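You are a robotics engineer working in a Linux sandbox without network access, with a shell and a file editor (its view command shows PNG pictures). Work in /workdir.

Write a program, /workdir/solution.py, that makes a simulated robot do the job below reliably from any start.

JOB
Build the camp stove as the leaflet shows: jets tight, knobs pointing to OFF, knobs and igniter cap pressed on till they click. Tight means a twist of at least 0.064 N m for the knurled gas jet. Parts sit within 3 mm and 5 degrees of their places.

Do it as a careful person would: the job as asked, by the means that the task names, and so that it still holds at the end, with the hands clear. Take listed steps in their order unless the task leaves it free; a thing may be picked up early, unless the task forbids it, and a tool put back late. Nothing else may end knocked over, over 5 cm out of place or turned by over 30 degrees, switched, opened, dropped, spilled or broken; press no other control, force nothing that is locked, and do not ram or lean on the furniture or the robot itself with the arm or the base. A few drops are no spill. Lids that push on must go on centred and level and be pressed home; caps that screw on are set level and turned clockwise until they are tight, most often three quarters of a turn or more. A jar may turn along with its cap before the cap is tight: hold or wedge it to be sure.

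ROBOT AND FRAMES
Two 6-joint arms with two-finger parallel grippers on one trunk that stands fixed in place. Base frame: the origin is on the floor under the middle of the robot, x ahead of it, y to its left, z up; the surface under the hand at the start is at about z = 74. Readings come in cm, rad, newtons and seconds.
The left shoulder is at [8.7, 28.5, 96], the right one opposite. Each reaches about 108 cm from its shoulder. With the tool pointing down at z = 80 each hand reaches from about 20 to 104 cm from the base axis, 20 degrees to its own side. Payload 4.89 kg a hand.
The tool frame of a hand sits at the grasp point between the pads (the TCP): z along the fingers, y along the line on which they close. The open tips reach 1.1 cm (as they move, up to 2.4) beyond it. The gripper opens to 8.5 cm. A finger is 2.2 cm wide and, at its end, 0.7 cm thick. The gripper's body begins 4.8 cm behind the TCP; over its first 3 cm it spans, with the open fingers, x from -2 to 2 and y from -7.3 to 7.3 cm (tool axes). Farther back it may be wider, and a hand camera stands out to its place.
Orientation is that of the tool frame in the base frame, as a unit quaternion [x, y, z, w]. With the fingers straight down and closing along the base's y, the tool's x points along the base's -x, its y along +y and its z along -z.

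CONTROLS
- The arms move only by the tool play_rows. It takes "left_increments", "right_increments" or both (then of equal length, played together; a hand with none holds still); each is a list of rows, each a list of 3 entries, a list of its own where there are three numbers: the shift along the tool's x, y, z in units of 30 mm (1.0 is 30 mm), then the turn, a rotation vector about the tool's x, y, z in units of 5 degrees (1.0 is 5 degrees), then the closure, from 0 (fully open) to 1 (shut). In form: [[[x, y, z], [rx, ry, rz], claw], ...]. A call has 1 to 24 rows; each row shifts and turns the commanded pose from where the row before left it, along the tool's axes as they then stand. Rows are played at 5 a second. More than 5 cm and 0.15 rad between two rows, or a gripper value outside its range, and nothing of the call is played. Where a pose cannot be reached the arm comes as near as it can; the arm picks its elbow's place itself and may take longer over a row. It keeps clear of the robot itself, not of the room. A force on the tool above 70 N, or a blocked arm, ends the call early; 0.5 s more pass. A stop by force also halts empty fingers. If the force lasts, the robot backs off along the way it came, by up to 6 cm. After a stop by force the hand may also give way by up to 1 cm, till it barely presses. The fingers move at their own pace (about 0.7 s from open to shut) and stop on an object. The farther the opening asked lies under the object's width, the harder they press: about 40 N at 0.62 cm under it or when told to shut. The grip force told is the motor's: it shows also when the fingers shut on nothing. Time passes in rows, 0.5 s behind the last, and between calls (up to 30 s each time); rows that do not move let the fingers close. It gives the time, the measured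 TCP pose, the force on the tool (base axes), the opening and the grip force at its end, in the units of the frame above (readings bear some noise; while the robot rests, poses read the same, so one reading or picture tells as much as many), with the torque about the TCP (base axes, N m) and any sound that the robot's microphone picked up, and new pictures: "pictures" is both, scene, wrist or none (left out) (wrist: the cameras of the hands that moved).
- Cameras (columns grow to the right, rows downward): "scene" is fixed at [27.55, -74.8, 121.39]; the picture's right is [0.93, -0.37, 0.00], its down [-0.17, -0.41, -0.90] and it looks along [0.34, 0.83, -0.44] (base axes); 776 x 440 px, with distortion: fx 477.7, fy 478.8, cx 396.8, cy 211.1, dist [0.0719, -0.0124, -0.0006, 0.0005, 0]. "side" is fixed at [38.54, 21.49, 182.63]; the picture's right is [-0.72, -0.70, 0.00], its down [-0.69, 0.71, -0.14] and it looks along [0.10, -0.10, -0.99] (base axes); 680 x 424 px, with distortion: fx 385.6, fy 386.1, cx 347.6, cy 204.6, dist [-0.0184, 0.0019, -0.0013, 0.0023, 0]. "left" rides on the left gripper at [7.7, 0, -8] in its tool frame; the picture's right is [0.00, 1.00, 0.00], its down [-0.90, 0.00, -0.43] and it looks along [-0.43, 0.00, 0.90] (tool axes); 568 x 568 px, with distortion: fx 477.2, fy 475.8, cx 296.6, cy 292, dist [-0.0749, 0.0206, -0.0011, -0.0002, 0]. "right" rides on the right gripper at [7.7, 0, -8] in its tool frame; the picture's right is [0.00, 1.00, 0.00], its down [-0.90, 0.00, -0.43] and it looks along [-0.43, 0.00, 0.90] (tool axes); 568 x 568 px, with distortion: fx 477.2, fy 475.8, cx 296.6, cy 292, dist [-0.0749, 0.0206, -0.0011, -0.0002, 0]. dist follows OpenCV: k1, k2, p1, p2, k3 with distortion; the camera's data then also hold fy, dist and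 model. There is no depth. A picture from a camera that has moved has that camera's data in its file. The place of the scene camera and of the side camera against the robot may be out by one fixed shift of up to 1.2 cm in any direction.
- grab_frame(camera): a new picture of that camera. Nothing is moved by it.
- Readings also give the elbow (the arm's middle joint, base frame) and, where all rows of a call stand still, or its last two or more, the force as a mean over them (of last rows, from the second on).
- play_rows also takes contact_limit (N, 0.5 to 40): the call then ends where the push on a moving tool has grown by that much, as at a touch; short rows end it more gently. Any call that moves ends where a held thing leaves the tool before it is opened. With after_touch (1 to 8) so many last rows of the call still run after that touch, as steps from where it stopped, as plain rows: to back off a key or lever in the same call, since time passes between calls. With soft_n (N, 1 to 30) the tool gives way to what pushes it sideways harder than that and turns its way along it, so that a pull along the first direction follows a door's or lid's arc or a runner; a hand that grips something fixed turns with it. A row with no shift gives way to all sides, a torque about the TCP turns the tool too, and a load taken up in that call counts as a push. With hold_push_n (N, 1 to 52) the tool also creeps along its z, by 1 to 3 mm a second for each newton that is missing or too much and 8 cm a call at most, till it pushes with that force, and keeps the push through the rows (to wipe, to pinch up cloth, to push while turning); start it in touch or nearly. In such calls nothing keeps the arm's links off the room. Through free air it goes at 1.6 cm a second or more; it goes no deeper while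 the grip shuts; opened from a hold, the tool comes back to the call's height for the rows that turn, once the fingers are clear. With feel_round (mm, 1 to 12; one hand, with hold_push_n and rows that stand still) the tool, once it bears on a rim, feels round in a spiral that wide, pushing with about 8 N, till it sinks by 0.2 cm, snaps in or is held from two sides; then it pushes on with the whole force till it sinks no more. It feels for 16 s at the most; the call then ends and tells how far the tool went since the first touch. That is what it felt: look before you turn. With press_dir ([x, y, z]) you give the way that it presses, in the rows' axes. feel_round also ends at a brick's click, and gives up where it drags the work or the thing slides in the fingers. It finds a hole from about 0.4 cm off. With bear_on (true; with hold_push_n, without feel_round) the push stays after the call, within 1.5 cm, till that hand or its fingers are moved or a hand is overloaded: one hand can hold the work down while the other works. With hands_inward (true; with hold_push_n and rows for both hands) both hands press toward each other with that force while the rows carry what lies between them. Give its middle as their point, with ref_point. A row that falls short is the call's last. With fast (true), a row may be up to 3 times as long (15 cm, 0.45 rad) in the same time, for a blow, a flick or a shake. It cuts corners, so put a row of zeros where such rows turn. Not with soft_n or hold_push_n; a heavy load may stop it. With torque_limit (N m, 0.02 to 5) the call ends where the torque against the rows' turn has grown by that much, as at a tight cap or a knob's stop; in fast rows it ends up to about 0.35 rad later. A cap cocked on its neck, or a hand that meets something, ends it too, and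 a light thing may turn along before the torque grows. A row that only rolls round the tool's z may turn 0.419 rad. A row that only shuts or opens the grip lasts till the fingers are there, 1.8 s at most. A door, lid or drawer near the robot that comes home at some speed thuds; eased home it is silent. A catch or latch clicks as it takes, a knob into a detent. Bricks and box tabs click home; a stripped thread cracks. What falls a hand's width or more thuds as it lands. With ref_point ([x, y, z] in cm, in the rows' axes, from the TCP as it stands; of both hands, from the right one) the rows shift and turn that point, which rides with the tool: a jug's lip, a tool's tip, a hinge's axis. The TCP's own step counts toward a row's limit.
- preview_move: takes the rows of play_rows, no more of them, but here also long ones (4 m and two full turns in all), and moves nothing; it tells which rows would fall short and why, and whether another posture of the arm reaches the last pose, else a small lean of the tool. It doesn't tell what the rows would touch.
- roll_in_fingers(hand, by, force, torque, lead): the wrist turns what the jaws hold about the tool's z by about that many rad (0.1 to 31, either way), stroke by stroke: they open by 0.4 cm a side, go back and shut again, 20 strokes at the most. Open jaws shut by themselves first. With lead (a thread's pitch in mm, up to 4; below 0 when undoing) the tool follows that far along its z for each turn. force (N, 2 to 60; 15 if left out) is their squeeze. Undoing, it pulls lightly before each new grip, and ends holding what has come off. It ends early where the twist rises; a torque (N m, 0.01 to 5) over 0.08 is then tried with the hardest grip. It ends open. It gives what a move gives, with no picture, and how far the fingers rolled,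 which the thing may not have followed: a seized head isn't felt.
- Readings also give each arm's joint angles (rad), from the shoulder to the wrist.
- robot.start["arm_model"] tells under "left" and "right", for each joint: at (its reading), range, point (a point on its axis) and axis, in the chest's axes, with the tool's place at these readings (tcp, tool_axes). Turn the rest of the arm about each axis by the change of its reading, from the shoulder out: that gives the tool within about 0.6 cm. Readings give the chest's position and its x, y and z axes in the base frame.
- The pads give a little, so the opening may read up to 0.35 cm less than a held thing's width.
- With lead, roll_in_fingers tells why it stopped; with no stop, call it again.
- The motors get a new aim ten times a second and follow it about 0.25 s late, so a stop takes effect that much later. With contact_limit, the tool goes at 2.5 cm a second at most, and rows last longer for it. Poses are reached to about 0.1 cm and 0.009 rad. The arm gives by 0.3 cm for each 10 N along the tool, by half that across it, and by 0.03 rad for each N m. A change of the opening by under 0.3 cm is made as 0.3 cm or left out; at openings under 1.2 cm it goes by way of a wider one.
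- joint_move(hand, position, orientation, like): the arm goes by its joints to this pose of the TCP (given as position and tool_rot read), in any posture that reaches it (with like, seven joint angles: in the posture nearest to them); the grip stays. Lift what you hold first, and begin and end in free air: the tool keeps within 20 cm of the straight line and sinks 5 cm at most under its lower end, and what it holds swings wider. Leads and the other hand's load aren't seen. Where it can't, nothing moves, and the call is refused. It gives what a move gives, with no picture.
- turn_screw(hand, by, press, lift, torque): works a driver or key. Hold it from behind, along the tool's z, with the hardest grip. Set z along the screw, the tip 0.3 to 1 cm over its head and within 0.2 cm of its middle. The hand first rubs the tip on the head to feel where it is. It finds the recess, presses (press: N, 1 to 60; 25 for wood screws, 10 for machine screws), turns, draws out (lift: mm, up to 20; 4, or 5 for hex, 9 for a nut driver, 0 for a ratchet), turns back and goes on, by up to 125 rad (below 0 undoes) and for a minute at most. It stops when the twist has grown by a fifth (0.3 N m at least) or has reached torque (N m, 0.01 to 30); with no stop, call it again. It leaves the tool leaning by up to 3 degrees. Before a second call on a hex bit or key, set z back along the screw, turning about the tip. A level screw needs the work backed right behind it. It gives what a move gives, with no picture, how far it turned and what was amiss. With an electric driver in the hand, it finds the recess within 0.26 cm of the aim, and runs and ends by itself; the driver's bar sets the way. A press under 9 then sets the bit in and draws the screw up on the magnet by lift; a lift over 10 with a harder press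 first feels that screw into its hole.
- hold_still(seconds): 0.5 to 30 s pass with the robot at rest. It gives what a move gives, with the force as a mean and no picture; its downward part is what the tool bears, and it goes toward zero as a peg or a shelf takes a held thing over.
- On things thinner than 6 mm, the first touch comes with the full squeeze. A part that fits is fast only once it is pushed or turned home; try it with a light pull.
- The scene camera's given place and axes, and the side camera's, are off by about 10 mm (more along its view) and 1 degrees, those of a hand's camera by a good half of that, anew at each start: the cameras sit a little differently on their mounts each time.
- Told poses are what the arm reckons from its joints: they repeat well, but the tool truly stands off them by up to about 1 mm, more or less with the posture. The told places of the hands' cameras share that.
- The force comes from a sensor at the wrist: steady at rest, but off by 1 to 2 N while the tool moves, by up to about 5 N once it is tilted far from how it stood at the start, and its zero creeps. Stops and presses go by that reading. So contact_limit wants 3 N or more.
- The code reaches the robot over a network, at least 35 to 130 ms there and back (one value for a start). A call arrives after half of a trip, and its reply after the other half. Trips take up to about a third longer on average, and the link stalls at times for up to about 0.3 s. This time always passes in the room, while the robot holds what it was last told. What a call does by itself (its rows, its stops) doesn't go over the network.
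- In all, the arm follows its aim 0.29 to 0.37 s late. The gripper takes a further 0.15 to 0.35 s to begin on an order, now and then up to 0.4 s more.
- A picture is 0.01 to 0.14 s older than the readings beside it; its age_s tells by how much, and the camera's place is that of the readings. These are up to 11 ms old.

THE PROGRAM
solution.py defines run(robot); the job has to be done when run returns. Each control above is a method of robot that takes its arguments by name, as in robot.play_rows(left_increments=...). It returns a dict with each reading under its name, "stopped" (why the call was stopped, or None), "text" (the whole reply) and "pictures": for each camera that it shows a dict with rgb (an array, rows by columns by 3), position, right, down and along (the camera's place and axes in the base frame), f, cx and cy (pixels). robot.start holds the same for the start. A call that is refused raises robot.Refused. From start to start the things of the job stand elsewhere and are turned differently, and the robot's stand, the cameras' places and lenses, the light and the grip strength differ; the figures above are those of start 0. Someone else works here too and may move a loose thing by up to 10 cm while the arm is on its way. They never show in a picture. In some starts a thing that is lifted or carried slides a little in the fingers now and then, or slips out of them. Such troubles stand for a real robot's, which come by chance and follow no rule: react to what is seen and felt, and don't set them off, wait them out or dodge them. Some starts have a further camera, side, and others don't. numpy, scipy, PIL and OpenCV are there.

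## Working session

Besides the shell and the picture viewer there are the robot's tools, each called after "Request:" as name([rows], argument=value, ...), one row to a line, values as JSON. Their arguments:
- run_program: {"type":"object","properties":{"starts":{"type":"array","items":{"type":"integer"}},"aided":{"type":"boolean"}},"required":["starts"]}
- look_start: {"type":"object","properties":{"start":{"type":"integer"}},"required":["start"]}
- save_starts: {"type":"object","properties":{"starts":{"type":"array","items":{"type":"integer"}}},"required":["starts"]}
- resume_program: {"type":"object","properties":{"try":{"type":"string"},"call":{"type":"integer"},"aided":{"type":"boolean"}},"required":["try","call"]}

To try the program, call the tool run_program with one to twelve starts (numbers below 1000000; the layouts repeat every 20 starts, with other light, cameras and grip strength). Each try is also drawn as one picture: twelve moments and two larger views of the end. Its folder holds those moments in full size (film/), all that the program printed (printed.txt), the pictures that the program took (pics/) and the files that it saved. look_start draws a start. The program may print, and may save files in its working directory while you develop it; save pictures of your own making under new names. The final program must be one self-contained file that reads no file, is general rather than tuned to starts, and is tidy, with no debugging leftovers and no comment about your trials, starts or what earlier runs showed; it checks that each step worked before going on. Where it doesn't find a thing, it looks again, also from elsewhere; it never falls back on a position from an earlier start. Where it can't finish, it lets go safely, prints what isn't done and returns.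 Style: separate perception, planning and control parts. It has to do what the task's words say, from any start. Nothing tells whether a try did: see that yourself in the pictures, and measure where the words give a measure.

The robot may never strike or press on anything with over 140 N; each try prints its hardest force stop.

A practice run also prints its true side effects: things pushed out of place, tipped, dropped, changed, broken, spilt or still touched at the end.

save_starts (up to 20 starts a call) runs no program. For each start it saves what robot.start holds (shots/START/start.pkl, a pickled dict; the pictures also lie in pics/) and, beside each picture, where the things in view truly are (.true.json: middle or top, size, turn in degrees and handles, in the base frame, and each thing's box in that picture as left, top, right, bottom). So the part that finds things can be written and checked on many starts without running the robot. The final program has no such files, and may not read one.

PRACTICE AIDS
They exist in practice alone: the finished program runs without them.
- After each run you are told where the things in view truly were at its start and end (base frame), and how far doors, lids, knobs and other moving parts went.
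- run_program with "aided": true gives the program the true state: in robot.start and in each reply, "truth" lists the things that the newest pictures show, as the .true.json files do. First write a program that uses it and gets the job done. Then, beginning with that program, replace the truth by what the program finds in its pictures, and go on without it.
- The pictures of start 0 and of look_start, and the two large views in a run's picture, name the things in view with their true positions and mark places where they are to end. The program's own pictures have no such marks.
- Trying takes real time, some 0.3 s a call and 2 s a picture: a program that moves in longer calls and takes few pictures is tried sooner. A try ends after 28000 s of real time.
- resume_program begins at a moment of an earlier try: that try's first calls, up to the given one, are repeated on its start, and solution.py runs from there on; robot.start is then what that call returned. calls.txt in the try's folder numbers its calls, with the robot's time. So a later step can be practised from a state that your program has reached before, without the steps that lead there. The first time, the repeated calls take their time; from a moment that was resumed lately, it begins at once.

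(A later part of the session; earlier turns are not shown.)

```bash
cd /workdir; cat dev/p3_planning.py
```

```text
# ====================================================================== planning

class Kinematics:
    """Closed-form reach of one arm, elbow up, with the link lengths taken from the robot's model."""

    def __init__(self, model, chest):
        points, axes = np.array(model['point']) + chest, np.array(model['axis'])
        self.base = points[0]
        self.upper_arm = norm(np.cross(points[3] - points[1], axes[1]))
        self.forearm = norm(np.cross(points[4] - points[3], axes[1]))
        self.offset = (points[5] - points[0]) @ axes[1]
        self.wrist = norm(np.cross(points[6] - points[5], axes[6]))
        self.hand = norm(np.cross(np.array(model['tcp']) + chest - points[5], axes[5]))

    def solve(self, tools):
        """For tool poses: the reach in reserve (below 0 if out of reach), the wrist's roll and the links."""
        along = tools[:, :3, 2]
        wrist = tools[:, :3, 3] - self.hand * along
        out = wrist - self.base
        radius = norm(out[:, :2], axis=1)
        bearing = np.arctan2(out[:, 1], out[:, 0]) - np.arcsin(np.clip(self.offset / radius, -1, 1))
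        ahead = np.column_stack([np.cos(bearing), np.sin(bearing), 0 * bearing])
        across = np.cross(Z, ahead)
        link = unit(np.cross(along, across))
        knuckle = wrist - self.wrist * link
        forward, up = ((knuckle - self.base) * ahead).sum(1), knuckle[:, 2] - self.base[2]
        span = np.hypot(forward, up)
        bend = (self.upper_arm ** 2 + span ** 2 - self.forearm ** 2) / (2 * self.upper_arm * span)
        rise = np.arctan2(up, forward) + np.arccos(np.clip(bend, -1, 1))
        elbow = self.base + self.upper_arm * (np.cos(rise)[:, None] * ahead + np.sin(rise)[:, None] * Z)
        roll = np.degrees(np.arctan2(-(tools[:, :3, 1] * link).sum(1), -(tools[:, :3, 0] * link).sum(1)))
        pitch = np.degrees(np.arctan2(link[:, 2], (link * ahead).sum(1)))
        awkward = ((np.abs((along * across).sum(1)) > 0.95) | (np.abs(roll) > 171) | (pitch < -70) | (pitch > 105)
                   | (radius < 26) | (span < 24) | (rise > np.radians(135)))
        reserve = np.where(awkward, -9.0, self.upper_arm + self.forearm - 0.35 - span)
        inner = knuckle - self.offset * across
        links = [wrist, knuckle, inner] + [inner + share * (elbow - inner) for share in (0.2, 0.4, 0.6, 0.8, 1.0)]
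        return reserve, roll, np.stack(links, 1)


LINK_RADIUS = 6.0
HAND_BODY = np.array([(0, -1.7, -7, 2.2), (0, 1.7, -7, 2.2), (0, 0, -10.5, 4), (0, 0, -14, 4), (0, 0, -18, 4.4),
                      (8.3, 0, -9.3, 2.4), (5, 0, -11.5, 1.8)])


def hand_shape(opening, closed=None):
    """Spheres (x, y, z, radius) that make up the hand; the tips stand out as far as they will when closed."""
    tip, inner = tip_reach(opening if closed is None else closed), opening / 2
    finger = [(x, inner + y, tip - back, 0) for x in (-1.1, -0.55, 0, 0.55, 1.1)
              for y, back in ((0, 0), (0.35, 0), (0.7, 0), (1.4, 0.65))]
    finger += [(x, inner + y, tip - back, 0) for x in (-1.1, 1.1) for y in (0, 0.7, 1.4) for back in (0.65, 1.3, 2, 2.8, 3.6)]
    finger += [(x, y, z, radius) for x in (-0.5, 0.5) for y, z, radius in (
        (inner + 1.2, tip - 4.5, 1.0), (inner + 2.2, tip - 5.2, 1.1), (inner / 2 + 3.8, tip / 2 - 6.4, 1.2), (5.3, -7.6, 1.4))]
    finger = np.array(finger)
    return np.vstack([finger, finger * (1, -1, 1, 1), HAND_BODY])


def load_shape(part):
    points = part.skin()
    return np.column_stack([points, np.zeros(len(points))])


class Planner:
    """Plans for one arm among the things that the scene knows of."""
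    ROOM_SIDE = 74.0

    def __init__(self, side, kinematics, scene):
        self.side, self.kinematics, self.scene = side, kinematics, scene
        self.other_arm = np.zeros((0, 4))
        self.random, self.variety = np.random.default_rng(0), 0.0   # varies the plans when a step is tried again

    def spheres(self, tools, shape):
        reserve, roll, links = self.kinematics.solve(tools)
        points = np.concatenate([moved(tools, shape[:, :3]), links], 1)
        return reserve, roll, points, np.r_[shape[:, 3], np.full(links.shape[1], LINK_RADIUS)]

    def check(self, tools, shape, things):
        """The reserve of reach, the roll and the clearance at each tool pose."""
        reserve, roll, points, radii = self.spheres(tools, shape)
        gap, able = np.full(len(tools), -9.0), reserve > 0
        if able.any():
            points = points[able]
            least = np.minimum(gaps(points, radii, things), (self.ROOM_SIDE - np.abs(points[..., 1]) - radii).min(1))
            for *centre, radius in self.other_arm:
                least = np.minimum(least, (norm(points - centre, axis=2) - radii).min(1) - radius)
            gap[able] = least
        return reserve, roll, gap

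    def costs(self, tools, shape, close=(), approach=0.0, gone=None):
        """How awkward each tool pose is, inf if it can't be had. The hand may come right up to things in `close`."""
        flat = tools.reshape(-1, 4, 4)
        apart = [thing for thing in self.scene.things() if thing not in close and thing is not gone]
        reserve, roll, _ = self.kinematics.solve(flat)
        able, gap = (reserve > 0) & (flat[:, 2, 2] < 0.3), np.zeros(len(flat))
        tests = [(close, 0, 0.04)] + [(apart, share * approach, 0.15) for share in (1, 0.4) if approach] + [(apart, 0, 0.2)]
        for things, distance, needed in tests:
            if able.any() and things:
                gap[able] = self.check(backed_off(flat[able], distance), shape, things)[2]
                able &= gap > needed
        if able.any() and approach:
            gap[able] = np.minimum(gap[able], self.check(raised(flat[able], 1.0), shape, close)[2] + 0.3)
        across = -np.sign(self.kinematics.base[1]) * flat[:, 1, 3]
        cost = (2.5 * ramp(gap, 1.0, 0.2) + ramp(reserve, 5, 0) + (roll / 180) ** 2 + 4 * ramp(across, 5, 45)
                + 2 * (1 + flat[:, 2, 2]) + self.variety * self.random.random(len(flat)))
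        return np.where(able, cost, np.inf).reshape(tools.shape[:-2])

    def viewpoint(self, target, direction, distance, size, near, shape, loyalty=1.0):
        """A tool pose, turned much like `near`, from which the camera sees a thing of that size along direction."""
        tools = np.concatenate([VIEW_TURNS, YAWS @ near])
        wish = direction @ tools[:, :3, :3]
        lowest = np.degrees(np.arctan(size / distance)) - 4
        forward = np.clip(np.degrees(np.arctan2(-wish[:, 0], wish[:, 2])), lowest, max(lowest, 28))
        sideways = np.clip(np.degrees(np.arctan2(wish[:, 1], wish[:, 2])), -17, 17)
        rays = unit(np.column_stack([-np.tan(np.radians(forward)), np.tan(np.radians(sideways)), np.ones(len(tools))]))
        tools[:, :3, 3] = target - np.einsum('kij,kj->ki', tools[:, :3, :3], distance * rays + CAMERA_ON_TOOL[:3, 3])
        miss = np.degrees(np.arccos(np.clip((rays * unit(wish)).sum(1), -1, 1)))
        swing = np.degrees(Rotation.from_matrix(near[:3, :3].T @ tools[:, :3, :3]).magnitude())
        cost = miss / 10 + loyalty * swing / 90 + self.costs(tools, shape + (0, 0, 0, 1.0))
        return tools[cost.argmin()] if np.isfinite(cost.min()) else None

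    def within_reach(self, tool):
        inward = unit((self.kinematics.base - tool[:3, 3]) * (1, 1, 0))
        steps = np.arange(0, 25, 0.5)
        tools = np.array([shift(*inward * step) @ tool for step in steps])
        return tools[(self.kinematics.solve(tools)[0] > np.where(steps, 0.1, -0.1)).argmax()]

    def route(self, start, goal, shape):
        """Tool poses, one a row, that lead clear of everything from start to goal; None if there is no way."""
        path = self.arch(start, goal, shape)
        for yaw in (0, 90, -90) if path is None else ():
            via = shift(56, np.sign(self.kinematics.base[1]) * 30, 110) @ turn(Z, yaw) @ TOOL_DOWN
            legs = [self.arch(start, via, shape), self.arch(via, goal, shape)]
            if all(leg is not None for leg in legs):
                return np.concatenate(legs)
        return path

    def arch(self, start, goal, shape):
        """The lowest clear path that goes straight, or up, across and down."""
        ends, things = np.array([start, goal]), self.scene.things()
        _, rolls, end_gaps = self.check(ends, shape, things)
        lowest = max(start[2, 3], goal[2, 3])
        for height, inward in [(None, 0)] + [(lowest + up, inward) for inward in (0, 12) for up in range(0, 34, 3)]:
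            keys = [start, goal]
            if height is not None:
                tops = [shift(*unit((self.kinematics.base - end[:3, 3]) * (1, 1, 0)) * inward) @ raised(end, height - end[2, 3])
                        for end in ends]
                keys = [start] + [self.within_reach(top) for top in tops] + [goal]
            for extra in (0, 360, -360):
                path = np.concatenate([glide(a, b, extra if index == len(keys) // 2 - 1 else 0)
                                       for index, (a, b) in enumerate(zip(keys, keys[1:]))])
                reserve, roll, _ = self.kinematics.solve(path)
                if np.abs(np.diff(np.r_[rolls[0], roll])).max() < 60:
                    break
            else:
                continue
            fine = np.concatenate([path, halfway(path)])
            away = norm(fine[:, None, :2, 3] - ends[:, :2, 3], axis=2)
            needed = np.minimum((np.minimum(0.6 * end_gaps, end_gaps - 0.1) + 0.1 * away).min(1), 1.8)
            if reserve.min() > -0.1 and (self.check(fine, shape, things)[2] >= needed).all():
                return path
        return None

    def swing(self, axis, tool, shape, close, sign):
        """How many degrees the tool can turn about a pose's z before it meets something or its reach ends."""
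        angles = np.arange(8, 300, 8)
        tools = np.array([axis @ shift(z=0.3) @ turn(Z, sign * angle) @ inv(axis) @ tool for angle in angles])
        roll = self.kinematics.solve(np.concatenate([tool[None], tools]))[1]
        able = np.isfinite(self.costs(tools, shape, close)) & (np.abs(np.diff(roll)) < 30) & (np.abs(roll[1:]) < np.maximum(150, np.abs(roll[:-1])))
        return 8 * int(np.cumprod(able).sum())


YAWS = np.array([turn(Z, angle) for angle in range(0, 360, 15)])
VIEW_TURNS = np.concatenate([YAWS @ turn(Y, pitch) @ turn(X, bank) @ TOOL_DOWN
                             for pitch in (-30, -15, 0, 15, 30) for bank in (-15, 0, 15)])


def glide(start, goal, extra=0.0, stride=4.5, swing=7.5):
    """Poses from start (left out) to goal that ease in and out; extra adds whole turns about the vertical."""
    x, y, z, w = Rotation.from_matrix(goal[:3, :3] @ start[:3, :3].T).as_quat()
    yaw = (np.degrees(2 * np.arctan2(z, w)) + 180) % 360 - 180 + extra
    rest = Rotation.from_matrix((turn(Z, -yaw) @ goal)[:3, :3] @ start[:3, :3].T).as_rotvec()
    way = goal[:3, 3] - start[:3, 3]
    size = max(norm(way) / stride, np.hypot(yaw, np.degrees(norm(rest))) / swing)
    count = int(np.ceil(size)) + 2 if size > 0.3 else 1
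    pace = np.minimum(np.minimum(np.arange(1, count + 1), np.arange(count, 0, -1)), 3)
    shares = (np.cumsum(pace) / pace.sum())[:, None]
    poses = np.tile(np.eye(4), (count, 1, 1))
    turning = Rotation.from_rotvec(shares * np.radians(yaw) * Z) * Rotation.from_rotvec(shares * rest)
    poses[:, :3, :3] = turning.as_matrix() @ start[:3, :3]
    poses[:, :3, 3] = start[:3, 3] + shares * way
    return poses


def halfway(path):
    middles = path[1:].copy()
    middles[:, :3, 3] = (path[1:, :3, 3] + path[:-1, :3, 3]) / 2
    return middles


def backed_off(tools, distance):
    """Tool poses drawn back within the plane of the pads: upward where that frees the fingers, else along them."""
    closing, along = tools[..., :3, 1], tools[..., :3, 2]
    up = Z - closing * closing[..., 2:]
    tools = tools.copy()
    tools[..., :3, 3] += distance * np.where((norm(up, axis=-1) > 0.9)[..., None], unit(up), -along)
    return tools


# ---- grips and carries

@dataclass
class Grips:
    """Tool poses on a part, in the part's frame, that all close to one width, and what each costs."""
    width: float
    opening: float
    poses: np.ndarray
    costs: np.ndarray
    symmetries: np.ndarray
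    usual: bool = False

    @property
    def release(self):
        return self.opening if self.width < 1.2 else self.width + 0.7


@dataclass
class Carry:
    """One arm takes a part at pose `source` with a grasp and leaves it at pose `goal`."""
    cost: float
    side: str = ''
    grips: Grips = None
    source: np.ndarray = None
    grasp: np.ndarray = None
    goal: np.ndarray = None


def symmetries(kind):
    return YAWS[:1] if kind is KNOB else YAWS[::12] if kind.flat else YAWS


def approach_height(kind):
    return 3.5 if kind.flat else 5.0


def usual_grips(kind):
    """The grips from above on a part that stands upright."""
    poses, costs, reach = [], [], tip_reach(kind.width)
    if kind.flat:
        end = kind.high[0] - 1.4
        for along, tilt in itertools.product((0, -2, 2, -end, end), range(-60, 61, 15)):
            poses.append(shift(along, 0, kind.tip_height + 1) @ turn(Y, tilt) @ TOOL_DOWN @ shift(z=1 - reach))
            costs.append(abs(tilt) / 12 + 0.3 * abs(along))
    else:
        for yaw, tilt in itertools.product(YAWS if kind is KNOB else YAWS[:1], range(-36, 37, 12)):
            inset = max(0.45, 1.1 - abs(tilt) / 30)
            poses.append(yaw @ shift(z=kind.tip_height + inset * abs(np.sin(np.radians(tilt)))) @ turn(Y, tilt)
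                         @ TOOL_DOWN @ shift(np.sign(tilt) * (1.1 - inset), 0, -reach))
            costs.append(abs(tilt) / 6)
    return Grips(kind.width, 2.3 if kind.flat else kind.width + 1.4, np.array(poses), np.array(costs), symmetries(kind), True)


def odd_grips(kind):
    """Grips for a part that lies in any way, the better sorts first."""
    def pinch(width, frames, pitches, spots):
        """Close along each frame's y, with its origin at each spot (across, from the tips, cost) on the pads."""
        choices = list(itertools.product(frames, pitches, spots))
        poses = [frame @ turn(Y, pitch) @ TOOL_DOWN @ shift(across, 0, depth - tip_reach(width))
                 for frame, pitch, (across, depth, _) in choices]
        costs = [cost + 0.2 * norm(frame[:3, 3] - kind.middle) for frame, _, (_, _, cost) in choices]
        return Grips(width, width + 1.1, np.array(poses), np.array(costs), YAWS[::12] if kind.flat else YAWS)

    all_round, end, top = range(0, 360, 15), kind.high[0], kind.high[2]
    if not kind.flat:
        spots = [(across, depth, abs(across) + 2 * (1 - depth)) for across in (-0.85, 0, 0.85) for depth in (0.25, 0.55, 0.9)]
        waist = shift(z=kind.solids[0].corners[:, 2].mean())
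        return [pinch(kind.width, [waist], range(0, 360, 10), spots),
                pinch(top, [shift(z=top / 2) @ turn(Y, 90) @ turn(Z, 90)], (-30, 0, 30), spots)]
    if kind is SHIELD:
        rim = [(x, z) for x in (-5.6, -2.8, 0, 2.8, 5.6) for z in (1.4, 3.6, 5.9, 8.1) if abs(x) > 5 or abs(z - top / 2) > 3]
        return [pinch(kind.width, [shift(x, 0, z) for x, z in rim], all_round, [(0, 1, 0), (0, 0.1, 2)])]
    legs = [shift(side * (end - 0.5), 0, z) for side in (-1, 1) for z in (1.6, 3.2)]
    beam = [shift(x, 0, 5.65) for x in (1.4 - end, -1.8, 0, 1.8, end - 1.4)]
    slants, corners = [face + slant for face in (90, 270) for slant in range(-45, 46, 15)], [(-1, 0.1, 1), (0, 0.13, 0), (1, 0.1, 1)]
    return [pinch(kind.width, beam + legs, all_round, [(0, 0.8, 0)]),
            pinch(1.0, [leg @ turn(Z, 90) for leg in legs], slants, corners),
            pinch(1.5, [spot @ turn(Y, 90) @ turn(Z, 90) for spot in beam[1::2]], slants, corners)]


def leave_costs(planner, part, grips, grasps, goals):
    return planner.costs(goals[:, None] @ grasps, hand_shape(grips.release, grips.width), planner.scene.bases(),
                         approach_height(part.kind), part)


def plan_carry(planners, part, grips, choices):
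    """The best way for a single arm to take a part and leave it; its cost is inf if there is none.

    choices are sets of goals with their costs, and the first set that can be reached is used.
    """
    sources, takes = (upright(part.pose) if grips.usual else part.pose) @ grips.symmetries, []
    for planner in planners:
        take = planner.costs(sources[:, None] @ grips.poses, hand_shape(grips.opening, grips.width),
                             planner.scene.bases() + [part], approach_height(part.kind))
        able = np.isfinite(take.min(0))
        if able.any():
            takes.append((planner, grips.poses[able], sources[take.argmin(0)[able]], (grips.costs + take.min(0))[able]))
    best = Carry(np.inf)
    for goals, extra in choices if takes else ():
        for planner, grasps, poses, costs in takes:
            total = costs + leave_costs(planner, part, grips, grasps, goals) + np.reshape(extra, (-1, 1))
            goal, grasp = np.unravel_index(total.argmin(), total.shape)
            if total.min() < best.cost:
                best = Carry(total.min(), planner.side, grips, poses[grasp], grasps[grasp], goals[goal])
        if best.side:
            break
    return best


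def plan_usual(planners, part, goal):
    return plan_carry(planners, part, usual_grips(part.kind), [(goal @ symmetries(part.kind), 0.0)])


def stopovers(planners, part, goal):
    """Sets of poses in which a part can be left for a new grip, with their costs, the most useful set first."""
    kind, scene = part.kind, planners[0].scene

    def resting(attitude):
        corners = moved(attitude, kind.corners)
        return shift(*-(corners.min(0) + corners.max(0))[:2] / 2, -corners[:, 2].min()) @ attitude

    spots = scene.free_spots(part)
    places, yaws = (scene.free_slots(part), YAWS[::12]) if kind.flat else (spots, YAWS[::2])
    onward = [min(plan_usual(planners, Thing(kind, place), goal).cost, 40) for place in places]
    leans = [0, 90, 180] if kind.flat else [0, kind.topple / 2, kind.topple, 90, 180]
    sets = [(places, onward, yaws, [turn(Y, angle) for angle in {lean, -lean % 360}]) for lean in leans]
    sets += [(spots, [0] * len(spots), YAWS[::2], [turn(X, 90)])] if kind.flat else []
    return [(np.array([place @ yaw @ resting(attitude) for place in places for yaw in yaws for attitude in attitudes]),
             np.repeat(costs, len(yaws) * len(attitudes))) for places, costs, yaws, attitudes in sets if places]


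def plan_rescue(planners, part, goal):
    """A carry for a part that the usual grips can't bring to its goal: straight there or to a stopover."""
    choices = stopovers(planners, part, goal)
    for grips in odd_grips(part.kind):
        direct = [(goal @ symmetries(part.kind), 0.0)] if part.kind.flat and grips.width == part.kind.width else []
        carry = plan_carry(planners, part, grips, direct + choices)
        if carry.side:
            break
    return carry


# ---- the scene

class Scene:
    """What is known of the things on the table."""

    def __init__(self):
        self.table = Thing(TABLE, shift(z=TABLE_HEIGHT))
        self.stove = []     # case, fittings and pins
        self.fixtures = []  # leaflet and racks
        self.loose = []
        self.fitted = []
        self.lost = []      # parts that have to be searched for, where they were last
        self.area = None    # the piece of the table that is known to bear things

    @property
    def level(self):
        return self.table.pose[2, 3]

    @property
    def stove_pose(self):
        return self.stove[0].pose

    @property
    def racks(self):
        return [thing for thing in self.fixtures if thing.kind in RACKS]

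    def things(self):
        return [self.table] + self.stove + self.fixtures + self.loose + self.fitted

    def screens(self):
        """The things that can hide others from a camera above the table."""
        return self.things()[1:]

    def bases(self):
        """The things that parts stand on, which the fingertips have to come close to."""
        burners = [part for part in self.fitted if part.kind in (JET, CUP, RING)]
        return [self.table, self.stove[0], self.stove[2]] + self.racks + burners

    def place(self, holder, pose):
        """Move the stove or a rack with all that is set in it."""
        riders = self.stove + self.fitted if holder in self.stove else [holder] + self.plates_in(holder)
        change = pose @ inv(holder.pose)
        for thing in riders:
            thing.pose = change @ thing.pose

    def lose(self, part):
        for parts in (self.loose, self.fitted):
            if part in parts:
                parts.remove(part)
        self.lost.append(part)

    def empty(self, kind, seats):
        return [seat for seat in seats
                if not any(part.kind is kind and seated(part, self.stove_pose @ seat) for part in self.fitted)]

    def mark_area(self):
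        corners = np.vstack([moved(thing.pose, thing.kind.corners) for thing in self.stove + self.racks + self.loose])
        self.area = Convex([(x, y, self.level + z) for x, y in corners[:, :2] for z in (-9, 9)])

    def rack_under(self, part):
        """The rack that a plate reaches down into, if any."""
        points = part.skin()
        points = points[points[:, 2] < self.level + BAR_RACK.high[2] - 0.6]
        return next((rack for rack in self.racks if part.kind.flat and (rack.distance(points) < -0.2).any()), None)

    def plates_in(self, rack):
        return [part for part in self.loose if self.rack_under(part) is rack]

    def slots(self, kind):
        return [rack.pose @ slot for rack in self.racks if kind is SHIELD or kind in RACKS[rack.kind] for slot in SLOTS]

    def free_slots(self, part):
        others = [other for other in self.loose if other is not part]
        return [slot for slot in self.slots(part.kind) if gaps(Thing(SHIELD, slot).skin()[None], 0.0, others)[0] > 0.7]

    def free_spots(self, part):
        """A few places on the table with room for a part and for the fingers round it."""
        points = Floor(2.0).points(self.level).reshape(-1, 3)
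        points = points[self.area.distance(points) < -part.kind.radius - 1.5]
        others = [thing for thing in self.screens() if thing is not part]
        room = gaps(points[:, None] + np.outer((0.5, 5), Z), part.kind.radius + 3, others)
        order = np.argsort(0.05 * norm(points - (part.middle + self.stove_pose[:3, 3]) / 2, axis=1) - room)
        points = points[order[room[order] > -1]]
        return [shift(*point) for point in distinct(points, points, 9, 6)]

    def stands(self, part):
        """Whether the usual grips can be used on it."""
        if part.kind.flat:
            return lean(part.pose) < 9 and abs(part.pose[2, 0]) < 0.01 and self.rack_under(part) is not None
        return lean(part.pose) < 4

    def settle(self, part):
        """Correct a measured pose by what the part must be resting in or on."""
        for slot in self.slots(part.kind) if part.kind.flat else ():
            for pose in part.pose @ symmetries(part.kind):
                error = untwist(inv(slot) @ pose)
                if (np.abs(error) < (3, 0.4, 0.4, 9, 3, 4)).all():
                    part.pose = slot @ twist(error * (1, 0, 0, 1, 0, 0))
                    return
        axis = part.pose[:3, 1 if part.kind.flat else 2]
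        slope = np.degrees(np.arccos(np.clip(axis[2], -1, 1)))
        excess = slope - min((0, 180) if part.kind.flat else (0, 90, 180), key=lambda angle: abs(slope - angle))
        pose = shift(*part.middle) @ turn(unit(np.cross(axis, Z)), excess) @ shift(*-part.middle) @ part.pose
        lowest = moved(pose, part.kind.corners)[:, 2].min()
        for level in self.level + np.array([0, BAR_RACK.high[2], DECK_HEIGHT]):
            if abs(excess) < (3 if part.kind.flat else 10) and abs(level - lowest) < 0.3:
                part.pose = raised(pose, level - lowest)


def seated(part, goal):
    """Whether a part is on its place, though it may still have to be straightened, tightened or pressed."""
    limits = (0.25, 0.25, 0.25 + part.kind.rest, 9, 3 if part.kind.flat else 9, 3 if part.kind.flat or part.kind is KNOB else 15)
    return any((np.abs(untwist(inv(pose) @ part.pose)) < limits).all() for pose in goal @ symmetries(part.kind))
```

```bash
cd /workdir; sed -n 1,360p dev/p4_control.py
```

```text
# ======================================================================= control

class Setback(Exception):
    """Something did not go as planned; the step may be tried again."""


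class Impasse(Exception):
    """The job can't be finished."""


class Hand:
    """One arm with its gripper and its camera."""

    def __init__(self, robot, side, scene):
        self.robot, self.side, self.scene = robot, side, scene
        kinematics = Kinematics(robot.start['arm_model'][side], np.array(robot.start['chest position']))
        self.planner = Planner(side, kinematics, scene)
        self.camera = Camera()
        self.sign = 1 if side == 'left' else -1
        self.rest = shift(43, 46 * self.sign, 117) @ TOOL_DOWN
        self.bias = np.zeros(3)   # added to told places, so that both arms agree on where things are
        self.opening = FULL_OPENING
        self.load = None          # the held part, posed in the tool's frame
        self.grips = None         # the sort of grip that holds it
        self.heard = ''
        self.read(robot.start)
        self.aim, self.samples = self.pose, 1

    def read(self, reply):
        side = self.side
        self.pose = shift(*(self.bias + reply[side + '_position']))
        self.pose[:3, :3] = Rotation.from_quat(reply[side + '_tool_rot']).as_matrix()
        self.width = reply[side + '_gripper_width']
        self.force = np.array(reply.get(side + '_mean force', reply[side + '_ft_force']))
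        self.torque = np.array(reply[side + '_moment'])
        self.heard += str(reply.get('heard', ''))

    def rebase(self, offset):
        self.bias = self.bias + offset
        self.pose, self.aim = shift(*offset) @ self.pose, shift(*offset) @ self.aim

    @property
    def held(self):
        """The held part as it stands in the room."""
        return Thing(self.load.kind, self.pose @ self.load.pose)

    @property
    def shape(self):
        return np.vstack([hand_shape(self.opening)] + ([load_shape(self.load)] if self.load else []))

    def play(self, path, **options):
        """Go through the tool poses, one a row. True if a limit in the options ended the move."""
        claw = float(np.clip(1 - self.opening / FULL_OPENING, 0, 1))
        for first in range(0, len(path), 24):
            poses = [self.aim] + list(path[first:first + 24])
            steps = [untwist(inv(a) @ b).round(6) for a, b in zip(poses, poses[1:])]
            rows = [[(step[:3] / 3).tolist(), (step[3:] / 5).tolist(), claw] for step in steps]
            try:
                reply = self.robot.play_rows(**{self.side + '_increments': rows}, **options)
            except self.robot.Refused as refusal:
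                raise Setback('a move was refused: %s' % refusal) from None
            self.read(reply)
            self.aim, stop = poses[-1], reply['stopped'] or ''
            if stop:
                self.aim, self.samples = (nearest_on(poses, self.pose), 2) if "row's line" in stop else (self.pose, 1)
            if self.load and ('left the tool' in stop or self.width < 0.5 * self.grips.width):
                self.scene.lose(self.held)
                self.load = None
                raise Setback('the part slipped out of the fingers')
            if stop and not options:
                raise Setback(stop)
            if stop:
                return True
        return False

    def follow(self, path):
        """Go along a path in free air, come to rest, and learn from the reading where the arm is aimed."""
        self.play(list(path) + [path[-1]])
        error = untwist(inv(self.aim) @ self.pose)
        astray = norm(error[:3]) > 0.25 or norm(error[3:]) > 1.5
        self.samples = 1 if astray else min(self.samples + 1, 8)
        self.aim = self.aim @ twist(error / self.samples)
        return not astray

    def move(self, goal):
        if not self.follow(glide(self.aim, goal)) and not self.follow(glide(self.aim, goal)):
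            raise Setback('the arm fell short of its aim')

    def rise(self, height):
        self.move(self.planner.within_reach(raised(self.aim, height)))

    def back_off(self, distance):
        self.move(self.planner.within_reach(backed_off(self.aim, distance)))

    def travel(self, goal):
        if norm(untwist(inv(self.aim) @ goal)) < 0.1:
            return
        path = self.planner.route(self.aim, goal, self.shape)
        if path is None:
            raise Setback('there is no clear way')
        if not self.follow(path):
            self.move(goal)

    def feel(self, goal, step, limit):
        """Go straight to the goal in short rows. True if something was touched on the way."""
        return self.play(glide(self.aim, goal, stride=step), contact_limit=limit)

    def feel_for_hole(self):
        self.play([self.aim] * 2, hold_push_n=8, feel_round=3, press_dir=(-self.aim[2, :3]).round(4).tolist())
        self.aim, self.samples = self.pose, 1

    def rub(self, across, size):
        """Bear lightly on the rim of a slot and rub to and fro across it, in lanes side by side."""
        start, axes = self.aim, np.column_stack([np.cross(across, Z), across, Z])
        offsets = [(0, 0)] + [(lane * size / 2.5, (-1) ** index * across * size)
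                              for index, lane in enumerate((0, 1, -1, 2, -2)) for across in (-1, -0.33, 0.33, 1)] + [(0, 0)] * 3
        self.play([shift(*(axes @ (x, y, 0) - 0.13 * Z)) @ start for x, y in offsets])

    def ease(self, free_force):
        """Step aside by as much as the arm is bent sideways."""
        push = (self.force - free_force) * (1, 1, 0)
        if norm(push) > 1:
            self.play([shift(*push / max(30, norm(push) / 0.25)) @ self.aim] * 3)

    def wait(self, rows=1):
        self.play([self.aim] * rows)

    def grip(self, opening):
        if opening != self.opening:
            self.opening = opening
            self.wait()

    def close_on(self, part, carry):
        """Shut the fingers on a part; the pads line it up with themselves."""
        width = carry.grips.width
        self.grip(max(width - 0.8, 0))
        if not max(0.7 * width - 0.05, width - 0.4) < self.width < width + 0.2:
            raise Setback('the fingers did not close on the %s' % part.kind.name)
        offset = untwist(inv(self.pose) @ carry.source @ carry.grasp) * (1, 0, 1, 0, 1, 0)
        self.load, self.grips = Thing(part.kind, twist(offset) @ inv(carry.grasp)), carry.grips
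        self.scene.loose.remove(part)

    def release(self):
        """Open the fingers; returns the part as it was left."""
        part, self.load = self.held, None
        self.grip(self.grips.release)
        return part

    def mean_twist(self, count):
        """The torque about the vertical, as a mean over several readings."""
        total = 0.0
        for _ in range(count):
            self.wait()
            total += self.torque[2]
        return total / count

    def look(self):
        picture = self.robot.grab_frame(camera=self.side)['pictures'][self.side]
        return View(dict(picture, position=self.bias + picture['position']), self.camera, self.pose, self.width)

    def look_at(self, target, direction, distance, size, near, loyalty=1.0):
        tool = self.planner.viewpoint(target, direction, distance, size, near, self.shape, loyalty)
        if tool is None:
            raise Setback('there is no place to look from')
        self.travel(tool)
        return self.look()


def nearest_on(poses, pose):
    """The pose on a path, or just before its start, that is nearest to a given one."""
    weights, options = np.array([1, 1, 1, 0.05, 0.05, 0.05]), []
    for a, b in zip(poses, poses[1:]):
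        step, got = untwist(inv(a) @ b), untwist(inv(a) @ pose)
        share = np.clip((got * weights) @ (step * weights) / (norm(step * weights) ** 2 + 1e-12), 0 if options else -20, 1)
        options.append((norm((got - share * step) * weights), a @ twist(share * step)))
    return min(options, key=lambda option: option[0])[1]


class Builder:
    """Does the job: looks the table over, then fits the parts in the leaflet's order."""
    ATTEMPTS = 12   # for each part

    def __init__(self, robot):
        self.scene = Scene()
        self.hands = {side: Hand(robot, side, self.scene) for side in ('left', 'right')}
        self.planners = [hand.planner for hand in self.hands.values()]
        self.active = self.hands['left']
        self.goal = None      # where the part in work is to go
        self.trouble = None   # the last setback, until it has been made good
        for hand, other in itertools.permutations(self.hands.values()):
            _, _, points, radii = other.planner.spheres(other.rest[None], other.shape)
            spheres = np.column_stack([points[0], radii + 4])[radii > 1.5]
            hand.planner.other_arm = np.vstack([spheres, np.r_[other.rest[:3, 3], 11]])

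    def use(self, side):
        """The hand on that side, with the other one out of its way."""
        if self.active.side != side:
            self.active.travel(self.active.rest)
            self.active = self.hands[side]
        return self.active

    # ---- getting to know the table

    def survey(self, side, inward=0):
        hand, views = self.use(side), []
        for x, y in ((43, 46), (68, 42), (68, 14), (43, 14)):
            hand.travel(shift(x + inward * np.sign(55 - x), (y - inward) * hand.sign, 117) @ turn(Z, 5 * inward * hand.sign) @ TOOL_DOWN)
            views.append(hand.look())
        return views

    def find_furnishings(self, surveys):
        """Enter the stove, the leaflet and the racks into the scene. True if they were all seen clearly."""
        scene, views = self.scene, surveys['left'] + surveys['right']
        scene.fixtures, scene.loose, scene.lost = [], [], []
        pose, merits = find_stove(views, scene.level)[0], [0.0]
        for side, hand in self.hands.items():
            if (better := calibrate(hand.camera, surveys[side], pose)) is not None:
                pose, merits = better, [max(merits[0], support(Thing(FITTINGS, better), surveys[side], []))]
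        scene.stove = [Thing(kind, pose) for kind in (CASE, FITTINGS, PINS)]
        scene.fixtures.append(Thing(LEAFLET, find_leaflet(views, scene.level, scene.screens())[0]))
        for kind, plates in RACKS.items():
            layout = [Thing(plate, slot) for plate, slot in zip(plates, SLOTS)]
            rack, plates, merit = find_rack(views, scene.level, kind, layout, scene.screens())
            scene.fixtures.append(rack)
            scene.loose += plates
            merits.append(merit)
        return min(merits) > 0.3

    def explore(self):
        scene, surveys = self.scene, {side: [] for side in self.hands}
        for hand in self.hands.values():
            hand.rise(hand.rest[2, 3] - hand.aim[2, 3])
            hand.move(hand.rest)
        for inward in (0, 6, 12):
            for side, hand in self.hands.items():
                surveys[side] += self.survey(side, inward)
                hand.camera.balance(surveys[side])
            if self.find_furnishings(surveys):
                break
        else:
            raise Impasse('the stove and its racks are not to be seen')
        self.calibrate_hand('right', surveys['right'], leads=True)
        self.calibrate_hand('left', surveys['left'], leads=False)
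        views = surveys['left'] + surveys['right']
        for rack in scene.racks:
            scene.place(rack, fit(rack, views, RACK_SCOPE, scene.screens())[0])
        found = find_standing(views, [kind for kind, _ in STEPS if not kind.flat], scene.level, scene.screens())
        for kind, seats in STEPS:
            if not kind.flat:
                parts = [part for part, merit in found if part.kind is kind and merit > 0.35][:len(seats)]
                scene.loose += parts
                scene.lost += [Thing(kind, scene.stove_pose) for _ in seats[len(parts):]]
        scene.mark_area()

    def calibrate_hand(self, side, survey, leads):
        """Touch the deck to learn its height, then look at it from all round to learn the camera's seat."""
        hand, scene = self.use(side), self.scene
        spots = np.array([scene.stove_pose @ shift(x, y, 2) for x in (-13, 13) for y in (-5.3, 5.8)])
        tools = (spots[:, None] @ YAWS @ TOOL_DOWN @ shift(z=-tip_reach(0))).reshape(-1, 4, 4)
        costs = hand.planner.costs(tools, hand_shape(0)) + hand.planner.costs(raised(tools, -1.6), hand_shape(0), scene.bases())
        if np.isfinite(costs.min()):
            hand.grip(0)
            hand.travel(tools[costs.argmin()])
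            if hand.feel(raised(hand.aim, -3.5), 0.2, 4):
                hand.rebase(Z * (scene.stove_pose[2, 3] + tip_reach(0) - hand.pose[2, 3]))
            hand.rise(4)
            hand.grip(FULL_OPENING)
        views = []
        for yaw, distance in ((-100, 19), (-100, 33), (0, 33), (0, 19), (100, 19), (100, 33)):
            near = turn(Z, yaw) @ TOOL_DOWN
            direction = (near @ CAMERA_ON_TOOL)[:3, 2]
            with suppress(Setback):
                views.append(hand.look_at(scene.stove_pose[:3, 3], unit(direction - 0.6 * Z), distance, 5, near, 3))
        pose = calibrate(hand.camera, views + survey, scene.stove_pose)
        if pose is None:
            raise Setback('the stove is not where it seemed to be')
        if leads:
            scene.place(scene.stove[0], pose)
        else:
            hand.rebase(scene.stove_pose[:3, 3] - pose[:3, 3])

    # ---- looking again

    def look_around(self, spot, distance=36, size=13, slant=0.5):
        """Views of a spot from above and from four sides."""
        hand, views = self.use('left' if spot[1] > 0 else 'right'), []
        hand.grip(FULL_OPENING)
        for side in (0 * X, X, Y, -X, -Y):
            with suppress(Setback):
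                views.append(hand.look_at(spot, unit(slant * side - Z), distance, size, hand.aim, 0.5))
        if len(views) < 2:
            raise Setback('there is no place to look from')
        return views

    def review(self, views):
        """Bring the scene up to date; loose parts that are no longer where they were count as lost."""
        scene, fittings = self.scene, self.scene.stove[1]
        if in_sight(fittings, views, scene.screens(), 0.3):
            pose, merit = fit(fittings, views, (1, 1, 0, 0, 0, 2), scene.screens())
            if merit < 0.3:
                pose, merit = find_stove(views, scene.level)
            if merit > 0.3:
                scene.place(fittings, pose)
        for rack in scene.racks:
            layout = [Thing(plate.kind, inv(rack.pose) @ upright(plate.pose)) for plate in scene.plates_in(rack) if scene.stands(plate)]
            if in_sight(rack, views, scene.screens(), 0.3):
                pose, merit = fit(rack, views, RACK_SCOPE, scene.screens())
                if merit < 0.25 and layout:
                    others = [thing for thing in scene.screens() if thing not in [rack] + scene.plates_in(rack)]
                    found, _, merit = find_rack(views, scene.level, rack.kind, layout, others)
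                    pose = found.pose
                if merit > 0.3:
                    scene.place(rack, pose)
        for part in [part for part in scene.loose if in_sight(part, views, scene.screens(), 0.5)]:
            if part.kind.flat and scene.stands(part):
                pose, merit = fit_in_slot(part, views, scene.screens())
            else:
                pose, merit = fit(part, views, (0.3, 0.3, 0, 0, 0, 0), scene.screens())
            part.pose = pose
            if merit < 0.3:
                scene.lose(part)

    def search(self, lost, views, centre):
        """Look for a lost part in these views, and make sure of it from close by. True if it was found."""
        scene, kind = self.scene, lost.kind
        likely = [lost.pose] + [scene.stove_pose @ seat for seat in dict(STEPS)[kind]] + (scene.free_slots(lost) if kind.flat else [])
        part, merit = find_anywhere(kind, views, np.r_[centre[:2], scene.level], likely, scene.screens())
        if merit < 0.25:
            return False
        scene.loose.append(part)
        try:
            views = self.look_around(part.middle, 15 + 1.3 * kind.radius, kind.radius + 0.5, 0.7)
        finally:
            scene.loose.remove(part)
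        part, merit = find_anywhere(kind, views, np.r_[part.middle[:2], scene.level], [part.pose], scene.screens())
        if merit > 0.33:
            scene.settle(part)
            scene.loose.append(part)
            scene.lost.remove(lost)
        return merit > 0.33

    def find_lost(self, spots=()):
        """Look over these spots and where the lost parts were last, then farther afield until none is missing."""
        scene, spots = self.scene, list(spots)
        grid = [scene.stove_pose[:3, 3] + (x, y, 0) for x in (-20, 8) for y in (-42, -14, 14, 42)]
        for distance in (36, 29):
            visited = []
            while spots or scene.lost:
                last = [part.middle for part in scene.lost]
                options = spots + last + sorted(grid, key=lambda spot: norm(spot - (last + spots)[0]))
                options, spots = [spot for spot in options if all(norm((spot - done)[:2]) > 8 for done in visited)], []
                if not options:
                    break
                visited.append(np.r_[options[0][:2], scene.level + 3])
                views = self.look_around(visited[-1], distance)
                self.review(views)
                for lost in list(scene.lost):
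                    self.search(lost, views, visited[-1])
```

```bash
cd /workdir; sed -n 360,712p dev/p4_control.py
```

```text
                    self.search(lost, views, visited[-1])
        if scene.lost:
            raise Impasse('the %s is nowhere to be seen' % scene.lost[0].kind.name)

    # ---- taking a part and putting it by

    def choose(self, kind, goals):
        """The next part with its goal and carry: fallen ones first, else so that good carries are left for the others."""
        scene = self.scene
        parts = [part for part in scene.loose if part.kind is kind]
        for part, goal in itertools.product(parts, goals):
            if seated(part, goal):
                part.pose = goal
                return part, goal, plan_usual(self.planners, part, goal)
        for part in parts:
            if not scene.stands(part):
                return part, goals[0], plan_rescue(self.planners, part, goals[0])
        carries = [[plan_usual(self.planners, part, goal) for goal in goals] for part in parts]
        order = min(itertools.permutations(range(len(parts))),
                    key=lambda order: sum(min(carries[i][j].cost, 99) * (0.9 ** j) for j, i in enumerate(order[:len(goals)])))
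        part, carry = parts[order[0]], carries[order[0]][0]
        return part, goals[0], carry if carry.side else plan_rescue(self.planners, part, goals[0])

    def locate(self, hand, part, near):
        """Measure from close by where a standing part is."""
        kind, scene, screens = part.kind, self.scene, self.scene.screens()
        top = part.pose[:3, 3] + kind.high[2] * Z
        if kind.flat:
            views = [hand.look_at(top, unit(side * 0.3 * part.pose[:3, 1] - Z), 22, 8, near) for side in (1, -1)]
            rack = scene.rack_under(part)
            pose, merit = fit(rack, views, RACK_SCOPE, screens)
            if merit > 0.25:
                scene.place(rack, pose)
            pose, merit = fit_in_slot(part, views, screens)
        else:
            views = [hand.look_at(top, -Z, 16, kind.high[0] + 1, near, 0.3)]
            pose, merit = fit(part, views, (1.5, 1.5, 0, 0, 0, 0), screens)
        if kind is KNOB and merit > 0.3:
            pose, merit = read_arrow(pose, views, [thing for thing in screens if thing is not part])
        if merit < 0.27:
            scene.lose(part)
            raise Setback('the %s is not where it was' % kind.name)
        part.pose = pose

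    def reach_round(self, hand, part, carry):
        """Bring the open fingers to either side of a part, with a last look that it is still there."""
        kind, tool, screens = part.kind, carry.source @ carry.grasp, self.scene.screens()
        hand.grip(carry.grips.opening)
        hand.travel(backed_off(tool, approach_height(kind)))
        if carry.grips.usual and not seated(part, carry.goal):
            if fit(part, [hand.look()], (0.3, 0.3, 0, 5 * kind.flat, 0, 0), screens)[1] < 0.2:
                self.scene.lose(part)
                raise Setback('the %s is not where it was' % kind.name)
        if hand.feel(tool, 0.5, 6) and norm(hand.pose[:3, 3] - tool[:3, 3]) > 0.25:
            raise Setback('something is under the fingers')

    def lift(self, hand):
        """Lift the held part with care; it may be caught on something."""
        if hand.feel(hand.planner.within_reach(raised(hand.aim, approach_height(hand.load.kind))), 0.5, 7):
            raise Setback('the %s is caught' % hand.load.kind.name)

    def put_by(self, hand, goal):
        """Leave the held part in a slot or on the table."""
        scene, kind = self.scene, hand.load.kind
        rack = scene.rack_under(Thing(kind, goal))
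        if rack:
            self.set_on(hand, rack, inv(rack.pose) @ goal, SLOT_DEPTH)
        else:
            hand.travel(raised(goal, approach_height(kind)) @ inv(hand.load.pose))
            hand.feel(raised(goal, 0.8) @ inv(hand.load.pose), 0.5, 4)
            hand.feel(raised(goal, -0.6) @ inv(hand.load.pose), 0.15, 3)
        part = hand.release()
        scene.settle(part)
        (scene.loose if scene.stands(part) else scene.lost).append(part)
        hand.wait(3)
        hand.back_off(approach_height(kind))

    def park(self, hand):
        """Get rid of the held part: at a stopover if one can be reached, else on whatever is beneath it."""
        with suppress(Setback):
            self.lift(hand)
            for goals, extra in stopovers(self.planners, hand.held, self.goal):
                costs = leave_costs(hand.planner, hand.held, hand.grips, inv(hand.load.pose)[None], goals)[:, 0] + extra
                if np.isfinite(costs.min()):
                    return self.put_by(hand, goals[costs.argmin()])
        if hand.load:
            hand.feel(raised(hand.aim, self.scene.level - hand.aim[2, 3]), 0.3, 4)
            self.scene.lose(hand.release())

    # ---- fitting it

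    def set_on(self, hand, holder, seat, entry):
        """Lower the held part into its seat on the stove or a rack, feeling for the way in if it catches."""
        kind, scene = hand.load.kind, self.scene

        def tool_at(height):
            return raised(holder.pose @ seat, height) @ inv(hand.load.pose)

        hand.travel(tool_at(approach_height(kind)))
        pose, merit = fit(holder, [hand.look()], (0.3, 0.3, 0, 0, 0, 0.3), scene.screens() + [hand.held], upright(holder.pose @ seat))
        if merit > 0.25:
            scene.place(holder, pose)
        hand.move(tool_at(entry + 0.8))
        free_force, slid, tries = hand.force, 0.0, 6 if kind.flat else 3
        for attempt in range(tries):
            hand.feel(tool_at(-0.4), *((0.08, 3) if kind.flat else (0.15, 4)))
            height = hand.held.pose[2, 3] - (holder.pose @ seat)[2, 3]
            slid = max(slid, height - entry)   # a part that has slid in the fingers touches early
            if height - slid < kind.rest + (0.12 if kind is JET else 0.2):
                break
            if not kind.flat:
                if attempt < tries - 1:
                    hand.feel_for_hole()
            elif attempt > 2 and height - slid < (LONG_BAR.entry if kind is SHORT_BAR else entry) - 0.2:
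                break
            elif attempt == tries - 1:
                raise Setback('the %s does not go into its slot' % kind.name)
            else:
                hand.rub((holder.pose @ seat)[:3, 1], 0.2 + 0.05 * attempt)
                hand.ease(free_force)
        if kind.flat:
            hand.wait(2)
            hand.ease(free_force)

    def screw_in(self, hand):
        """Run the held jet down its stud stroke by stroke, then tighten it by the torque at the wrist."""
        axis, shut, turned = hand.held.pose, hand.opening, 0.0
        close, shape = self.scene.bases(), hand_shape(hand.grips.release, JET.width)

        def arc(angle):
            count = int(np.ceil(abs(angle) / 8))
            return [axis @ turn(Z, angle * share) @ inv(axis) @ hand.aim for share in np.arange(1, count + 1) / count]

        slack, needed = [hand.mean_twist(2)], JET_TORQUE + 0.018
        while turned < 7 * 360:
            stroke, start = hand.planner.swing(axis, hand.aim, shape, close, -1), hand.aim
            if stroke and hand.play(arc(-stroke), torque_limit=0.06):
                for _ in range(min(14, hand.planner.swing(axis, hand.aim, shape, close, -1) // 3)):
                    if hand.torque[2] - np.mean(slack) > JET_TORQUE and hand.mean_twist(5) - np.mean(slack) > needed:
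                        return
                    hand.play(arc(-3))
                stroke, needed = -heading(hand.aim @ inv(start)) % 360, max(needed - 0.003, JET_TORQUE + 0.006)
            turned += max(stroke, 30)
            hand.grip(hand.grips.release)
            back = hand.planner.swing(axis, hand.aim, shape, close, 1)
            if back:
                hand.follow(arc(back))
            sunk = hand.held.pose[2, 3] - self.scene.stove_pose[2, 3] - max(JET.rest - turned / 3600, 0)
            hand.play([raised(hand.aim, -np.clip(sunk, 0, 0.2))])
            slack.append((hand.torque[2] + hand.mean_twist(1)) / 2)
            hand.grip(shut)
            if abs(hand.width - JET.width) > 0.25:
                raise Setback('the jet fell off its stud')
        raise Setback('the jet does not get tight')

    def press_home(self, hand, part, low):
        """Press a part that has been set on its pin with the shut fingertips until it clicks."""
        hand.grip(0)
        hand.move(raised(low, part.kind.high[2] + 0.6))
        rest, hand.heard = hand.force[2], ''
        hand.feel(raised(hand.aim, -2.2), 0.2, 4)
        tip = moved(hand.pose, hand_shape(0)[:, :3])[:, 2].min() - part.pose[2, 3]
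        if abs(tip - part.kind.high[2] - part.kind.rest) < 0.45:
            for _ in range(9):
                if 'snap' in hand.heard or 'click' in hand.heard or hand.force[2] - rest > 52:
                    return
                hand.play([raised(hand.aim, -0.15), raised(hand.aim, -0.3)])
        self.scene.lose(part)
        raise Setback('the %s does not go onto its pin' % part.kind.name)

    def inspect(self, hand, part):
        """Look down on the part that was just left; returns how far it is from its seat, as a twist."""
        views, others = [hand.look()], [thing for thing in self.scene.screens() if thing is not part]
        expected = Thing(part.kind, raised(part.pose, part.kind.rest))
        if part.kind.flat:
            pose, merit = fit_in_slot(expected, views, others, 0.3)
        else:
            pose, merit = fit(expected, views, (0.6, 0.6, 0, 0, 0, 0), others)
        if part.kind is KNOB:
            pose, merit = read_arrow(pose, views, others)
        error = untwist(inv(expected.pose) @ pose)
        if merit < 0.2 or norm(error[:3]) > 0.3 or abs(error[5]) > 3.5:
            self.scene.lose(part)
            raise Setback('the %s is not on its seat' % part.kind.name)
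        return error

    def straighten(self, hand, part):
        """Close the fingers round a plate without gripping it, so that it settles upright on its foot."""
        low, opening = hand.aim, hand.opening
        for _ in range(8):
            hand.move(low)
            hand.grip(part.kind.width + 0.2)
            hand.wait(2)
            hand.grip(opening)
            hand.back_off(approach_height(part.kind))
            tilt = self.inspect(hand, part)[3]
            if abs(tilt) < 1.8:
                return
            low = shift(*0.025 * np.sign(tilt) * part.pose[:3, 1]) @ low

    def bring(self, part, carry):
        """Take a part and leave it where the carry says. True if that is its seat."""
        scene, kind, hand = self.scene, part.kind, self.use(carry.side)
        in_place = seated(part, self.goal)
        self.reach_round(hand, part, carry)
        if in_place and kind is not JET:
            return True
        hand.close_on(part, carry)
        seat = inv(scene.stove_pose) @ carry.goal
        if not in_place:
            if carry.grips.usual:
                hand.rise(approach_height(kind))
            else:
                self.lift(hand)
            if not seated(Thing(kind, carry.goal), self.goal):
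                self.put_by(hand, carry.goal)
                return False
            self.set_on(hand, scene.stove[1], seat, kind.entry)
        if kind is JET:
            self.screw_in(hand)
        part.pose = scene.stove_pose @ seat
        scene.loose.append(part)
        hand.release()
        return True

    def install(self, kind, seats):
        """One go at the next part: it is fitted, or at least put where it is better to take."""
        scene = self.scene
        part, self.goal, carry = self.choose(kind, [scene.stove_pose @ seat for seat in seats])
        if carry.side and carry.grips.usual and not seated(part, self.goal):
            hand = self.use(carry.side)
            hand.grip(carry.grips.opening)
            self.locate(hand, part, carry.source @ carry.grasp)
            carry = plan_usual([hand.planner], part, self.goal)
            carry = carry if carry.side else plan_rescue(self.planners, part, self.goal)
        if not carry.side:
            scene.lose(part)
            raise Setback('the %s is out of reach' % kind.name)
        if not self.bring(part, carry):
            return
        hand = self.active
        low = hand.aim
        if kind.flat and carry.grips.usual:
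            self.straighten(hand, part)
        elif kind.flat:
            return hand.back_off(approach_height(kind))
        elif kind is not JET:
            hand.back_off(approach_height(kind))
            hand.grip(carry.grips.opening)
            self.inspect(hand, part)
        if kind in (CAP, KNOB):
            self.press_home(hand, part, low)
        scene.loose.remove(part)
        scene.fitted.append(part)
        hand.move(backed_off(low, approach_height(kind)))

    # ---- the job

    def clear_away(self):
        """Empty the hand at work and lift it clear."""
        hand = self.active
        if hand.load:
            self.park(hand)
        elif hand.width > hand.opening + 0.15:
            hand.grip(min(hand.width + 1.0, FULL_OPENING))
        if hand.aim[2, 3] < self.scene.level + 22:
            with suppress(Setback):
                hand.back_off(3)
                hand.rise(max(self.scene.level + 24 - hand.aim[2, 3], 0))

    def attempt(self, count, action, *arguments):
        """Make good the last setback, then do an action; the more attempts it takes, the more the plans vary."""
        for planner in self.planners:
            planner.variety = min(0.5 * count, 3)
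        try:
            spot = self.active.pose[:3, 3]
            if self.trouble or self.scene.lost:
                self.clear_away()
                self.find_lost([] if self.scene.lost else [spot])
            self.trouble = None
            return action(*arguments)
        except Setback as setback:
            self.trouble = setback

    def fill(self, kind, seats):
        """Keep at a step of the leaflet until all its seats are filled."""
        count, before = 0, None
        while empty := self.scene.empty(kind, seats):
            count, before = count + 1 if len(empty) == before else 0, len(empty)
            if count == self.ATTEMPTS:
                raise Impasse('a %s could not be fitted: %s' % (kind.name, self.trouble or 'there is no good grip'))
            self.attempt(count, self.install, kind, empty)

    def misfits(self):
        """The covers and plates that are not as they should be, each with its error, or None if it isn't seen."""
        scene, found = self.scene, {}
        for burner in BURNERS:
            views = self.look_around((scene.stove_pose @ burner @ shift(burner[0, 3] / 4, 0, 3))[:3, 3], 32, 12, 0.55)
            self.review(views)
            for part in scene.fitted:
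                if (part.kind.flat or part.kind is COVER) and (inv(scene.stove_pose) @ part.pose)[0, 3] * burner[0, 3] > 0 \
                        and in_sight(part, views, scene.screens(), 0.3):
                    scope = (0.3, 0.15, 0.9, 8, 3, 1) if part.kind.flat else (0.5, 0.5, 0.5, 0, 0, 0)
                    pose, merit = fit(part, views, scope, scene.screens())
                    error = untwist(inv(part.pose) @ pose)
                    if merit < 0.22 or norm(error[:3]) > 0.4 or np.abs(error[3:]).max() > 2.3:
                        found[part] = error if merit > 0.22 else None
        return found

    def check_stove(self, steps):
        """See that what is fitted has stayed so. Plates that haven't are first straightened, then fitted anew."""
        scene = self.scene
        for count in range(7):
            misfits = self.attempt(count, self.misfits)
            if misfits == {}:
                return
            for part, error in (misfits or {}).items():
                if part.kind.flat and error is not None and (count < 2 or norm(error[:3]) < 0.4):
                    scene.fitted.remove(part)
                    scene.loose.append(part)
                else:
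                    scene.lose(part)
            for kind, seats in steps:
                self.fill(kind, seats)
        raise Impasse('not all parts stay straight in their places')

    def build(self):
        for last in (False, False, True):
            try:
                self.explore()
                break
            except Setback as setback:
                if last:
                    raise Impasse('the table could not be looked over: %s' % setback) from None
        for done, (kind, seats) in enumerate(STEPS, 1):
            self.fill(kind, seats)
            if kind in (SHORT_BAR, SHIELD):
                self.check_stove(STEPS[:done])

    def withdraw(self):
        with suppress(Setback):
            self.clear_away()
            self.active.travel(self.active.rest)


def run(robot):
    builder = Builder(robot)
    try:
        builder.build()
    except Impasse as impasse:
        missing = ['%d x %s' % (len(empty), kind.name) for kind, seats in STEPS if (empty := builder.scene.empty(kind, seats))]
        print('The stove is not finished: %s. Not fitted: %s.' % (impasse, ', '.join(missing) or 'nothing'))
    builder.withdraw()
```

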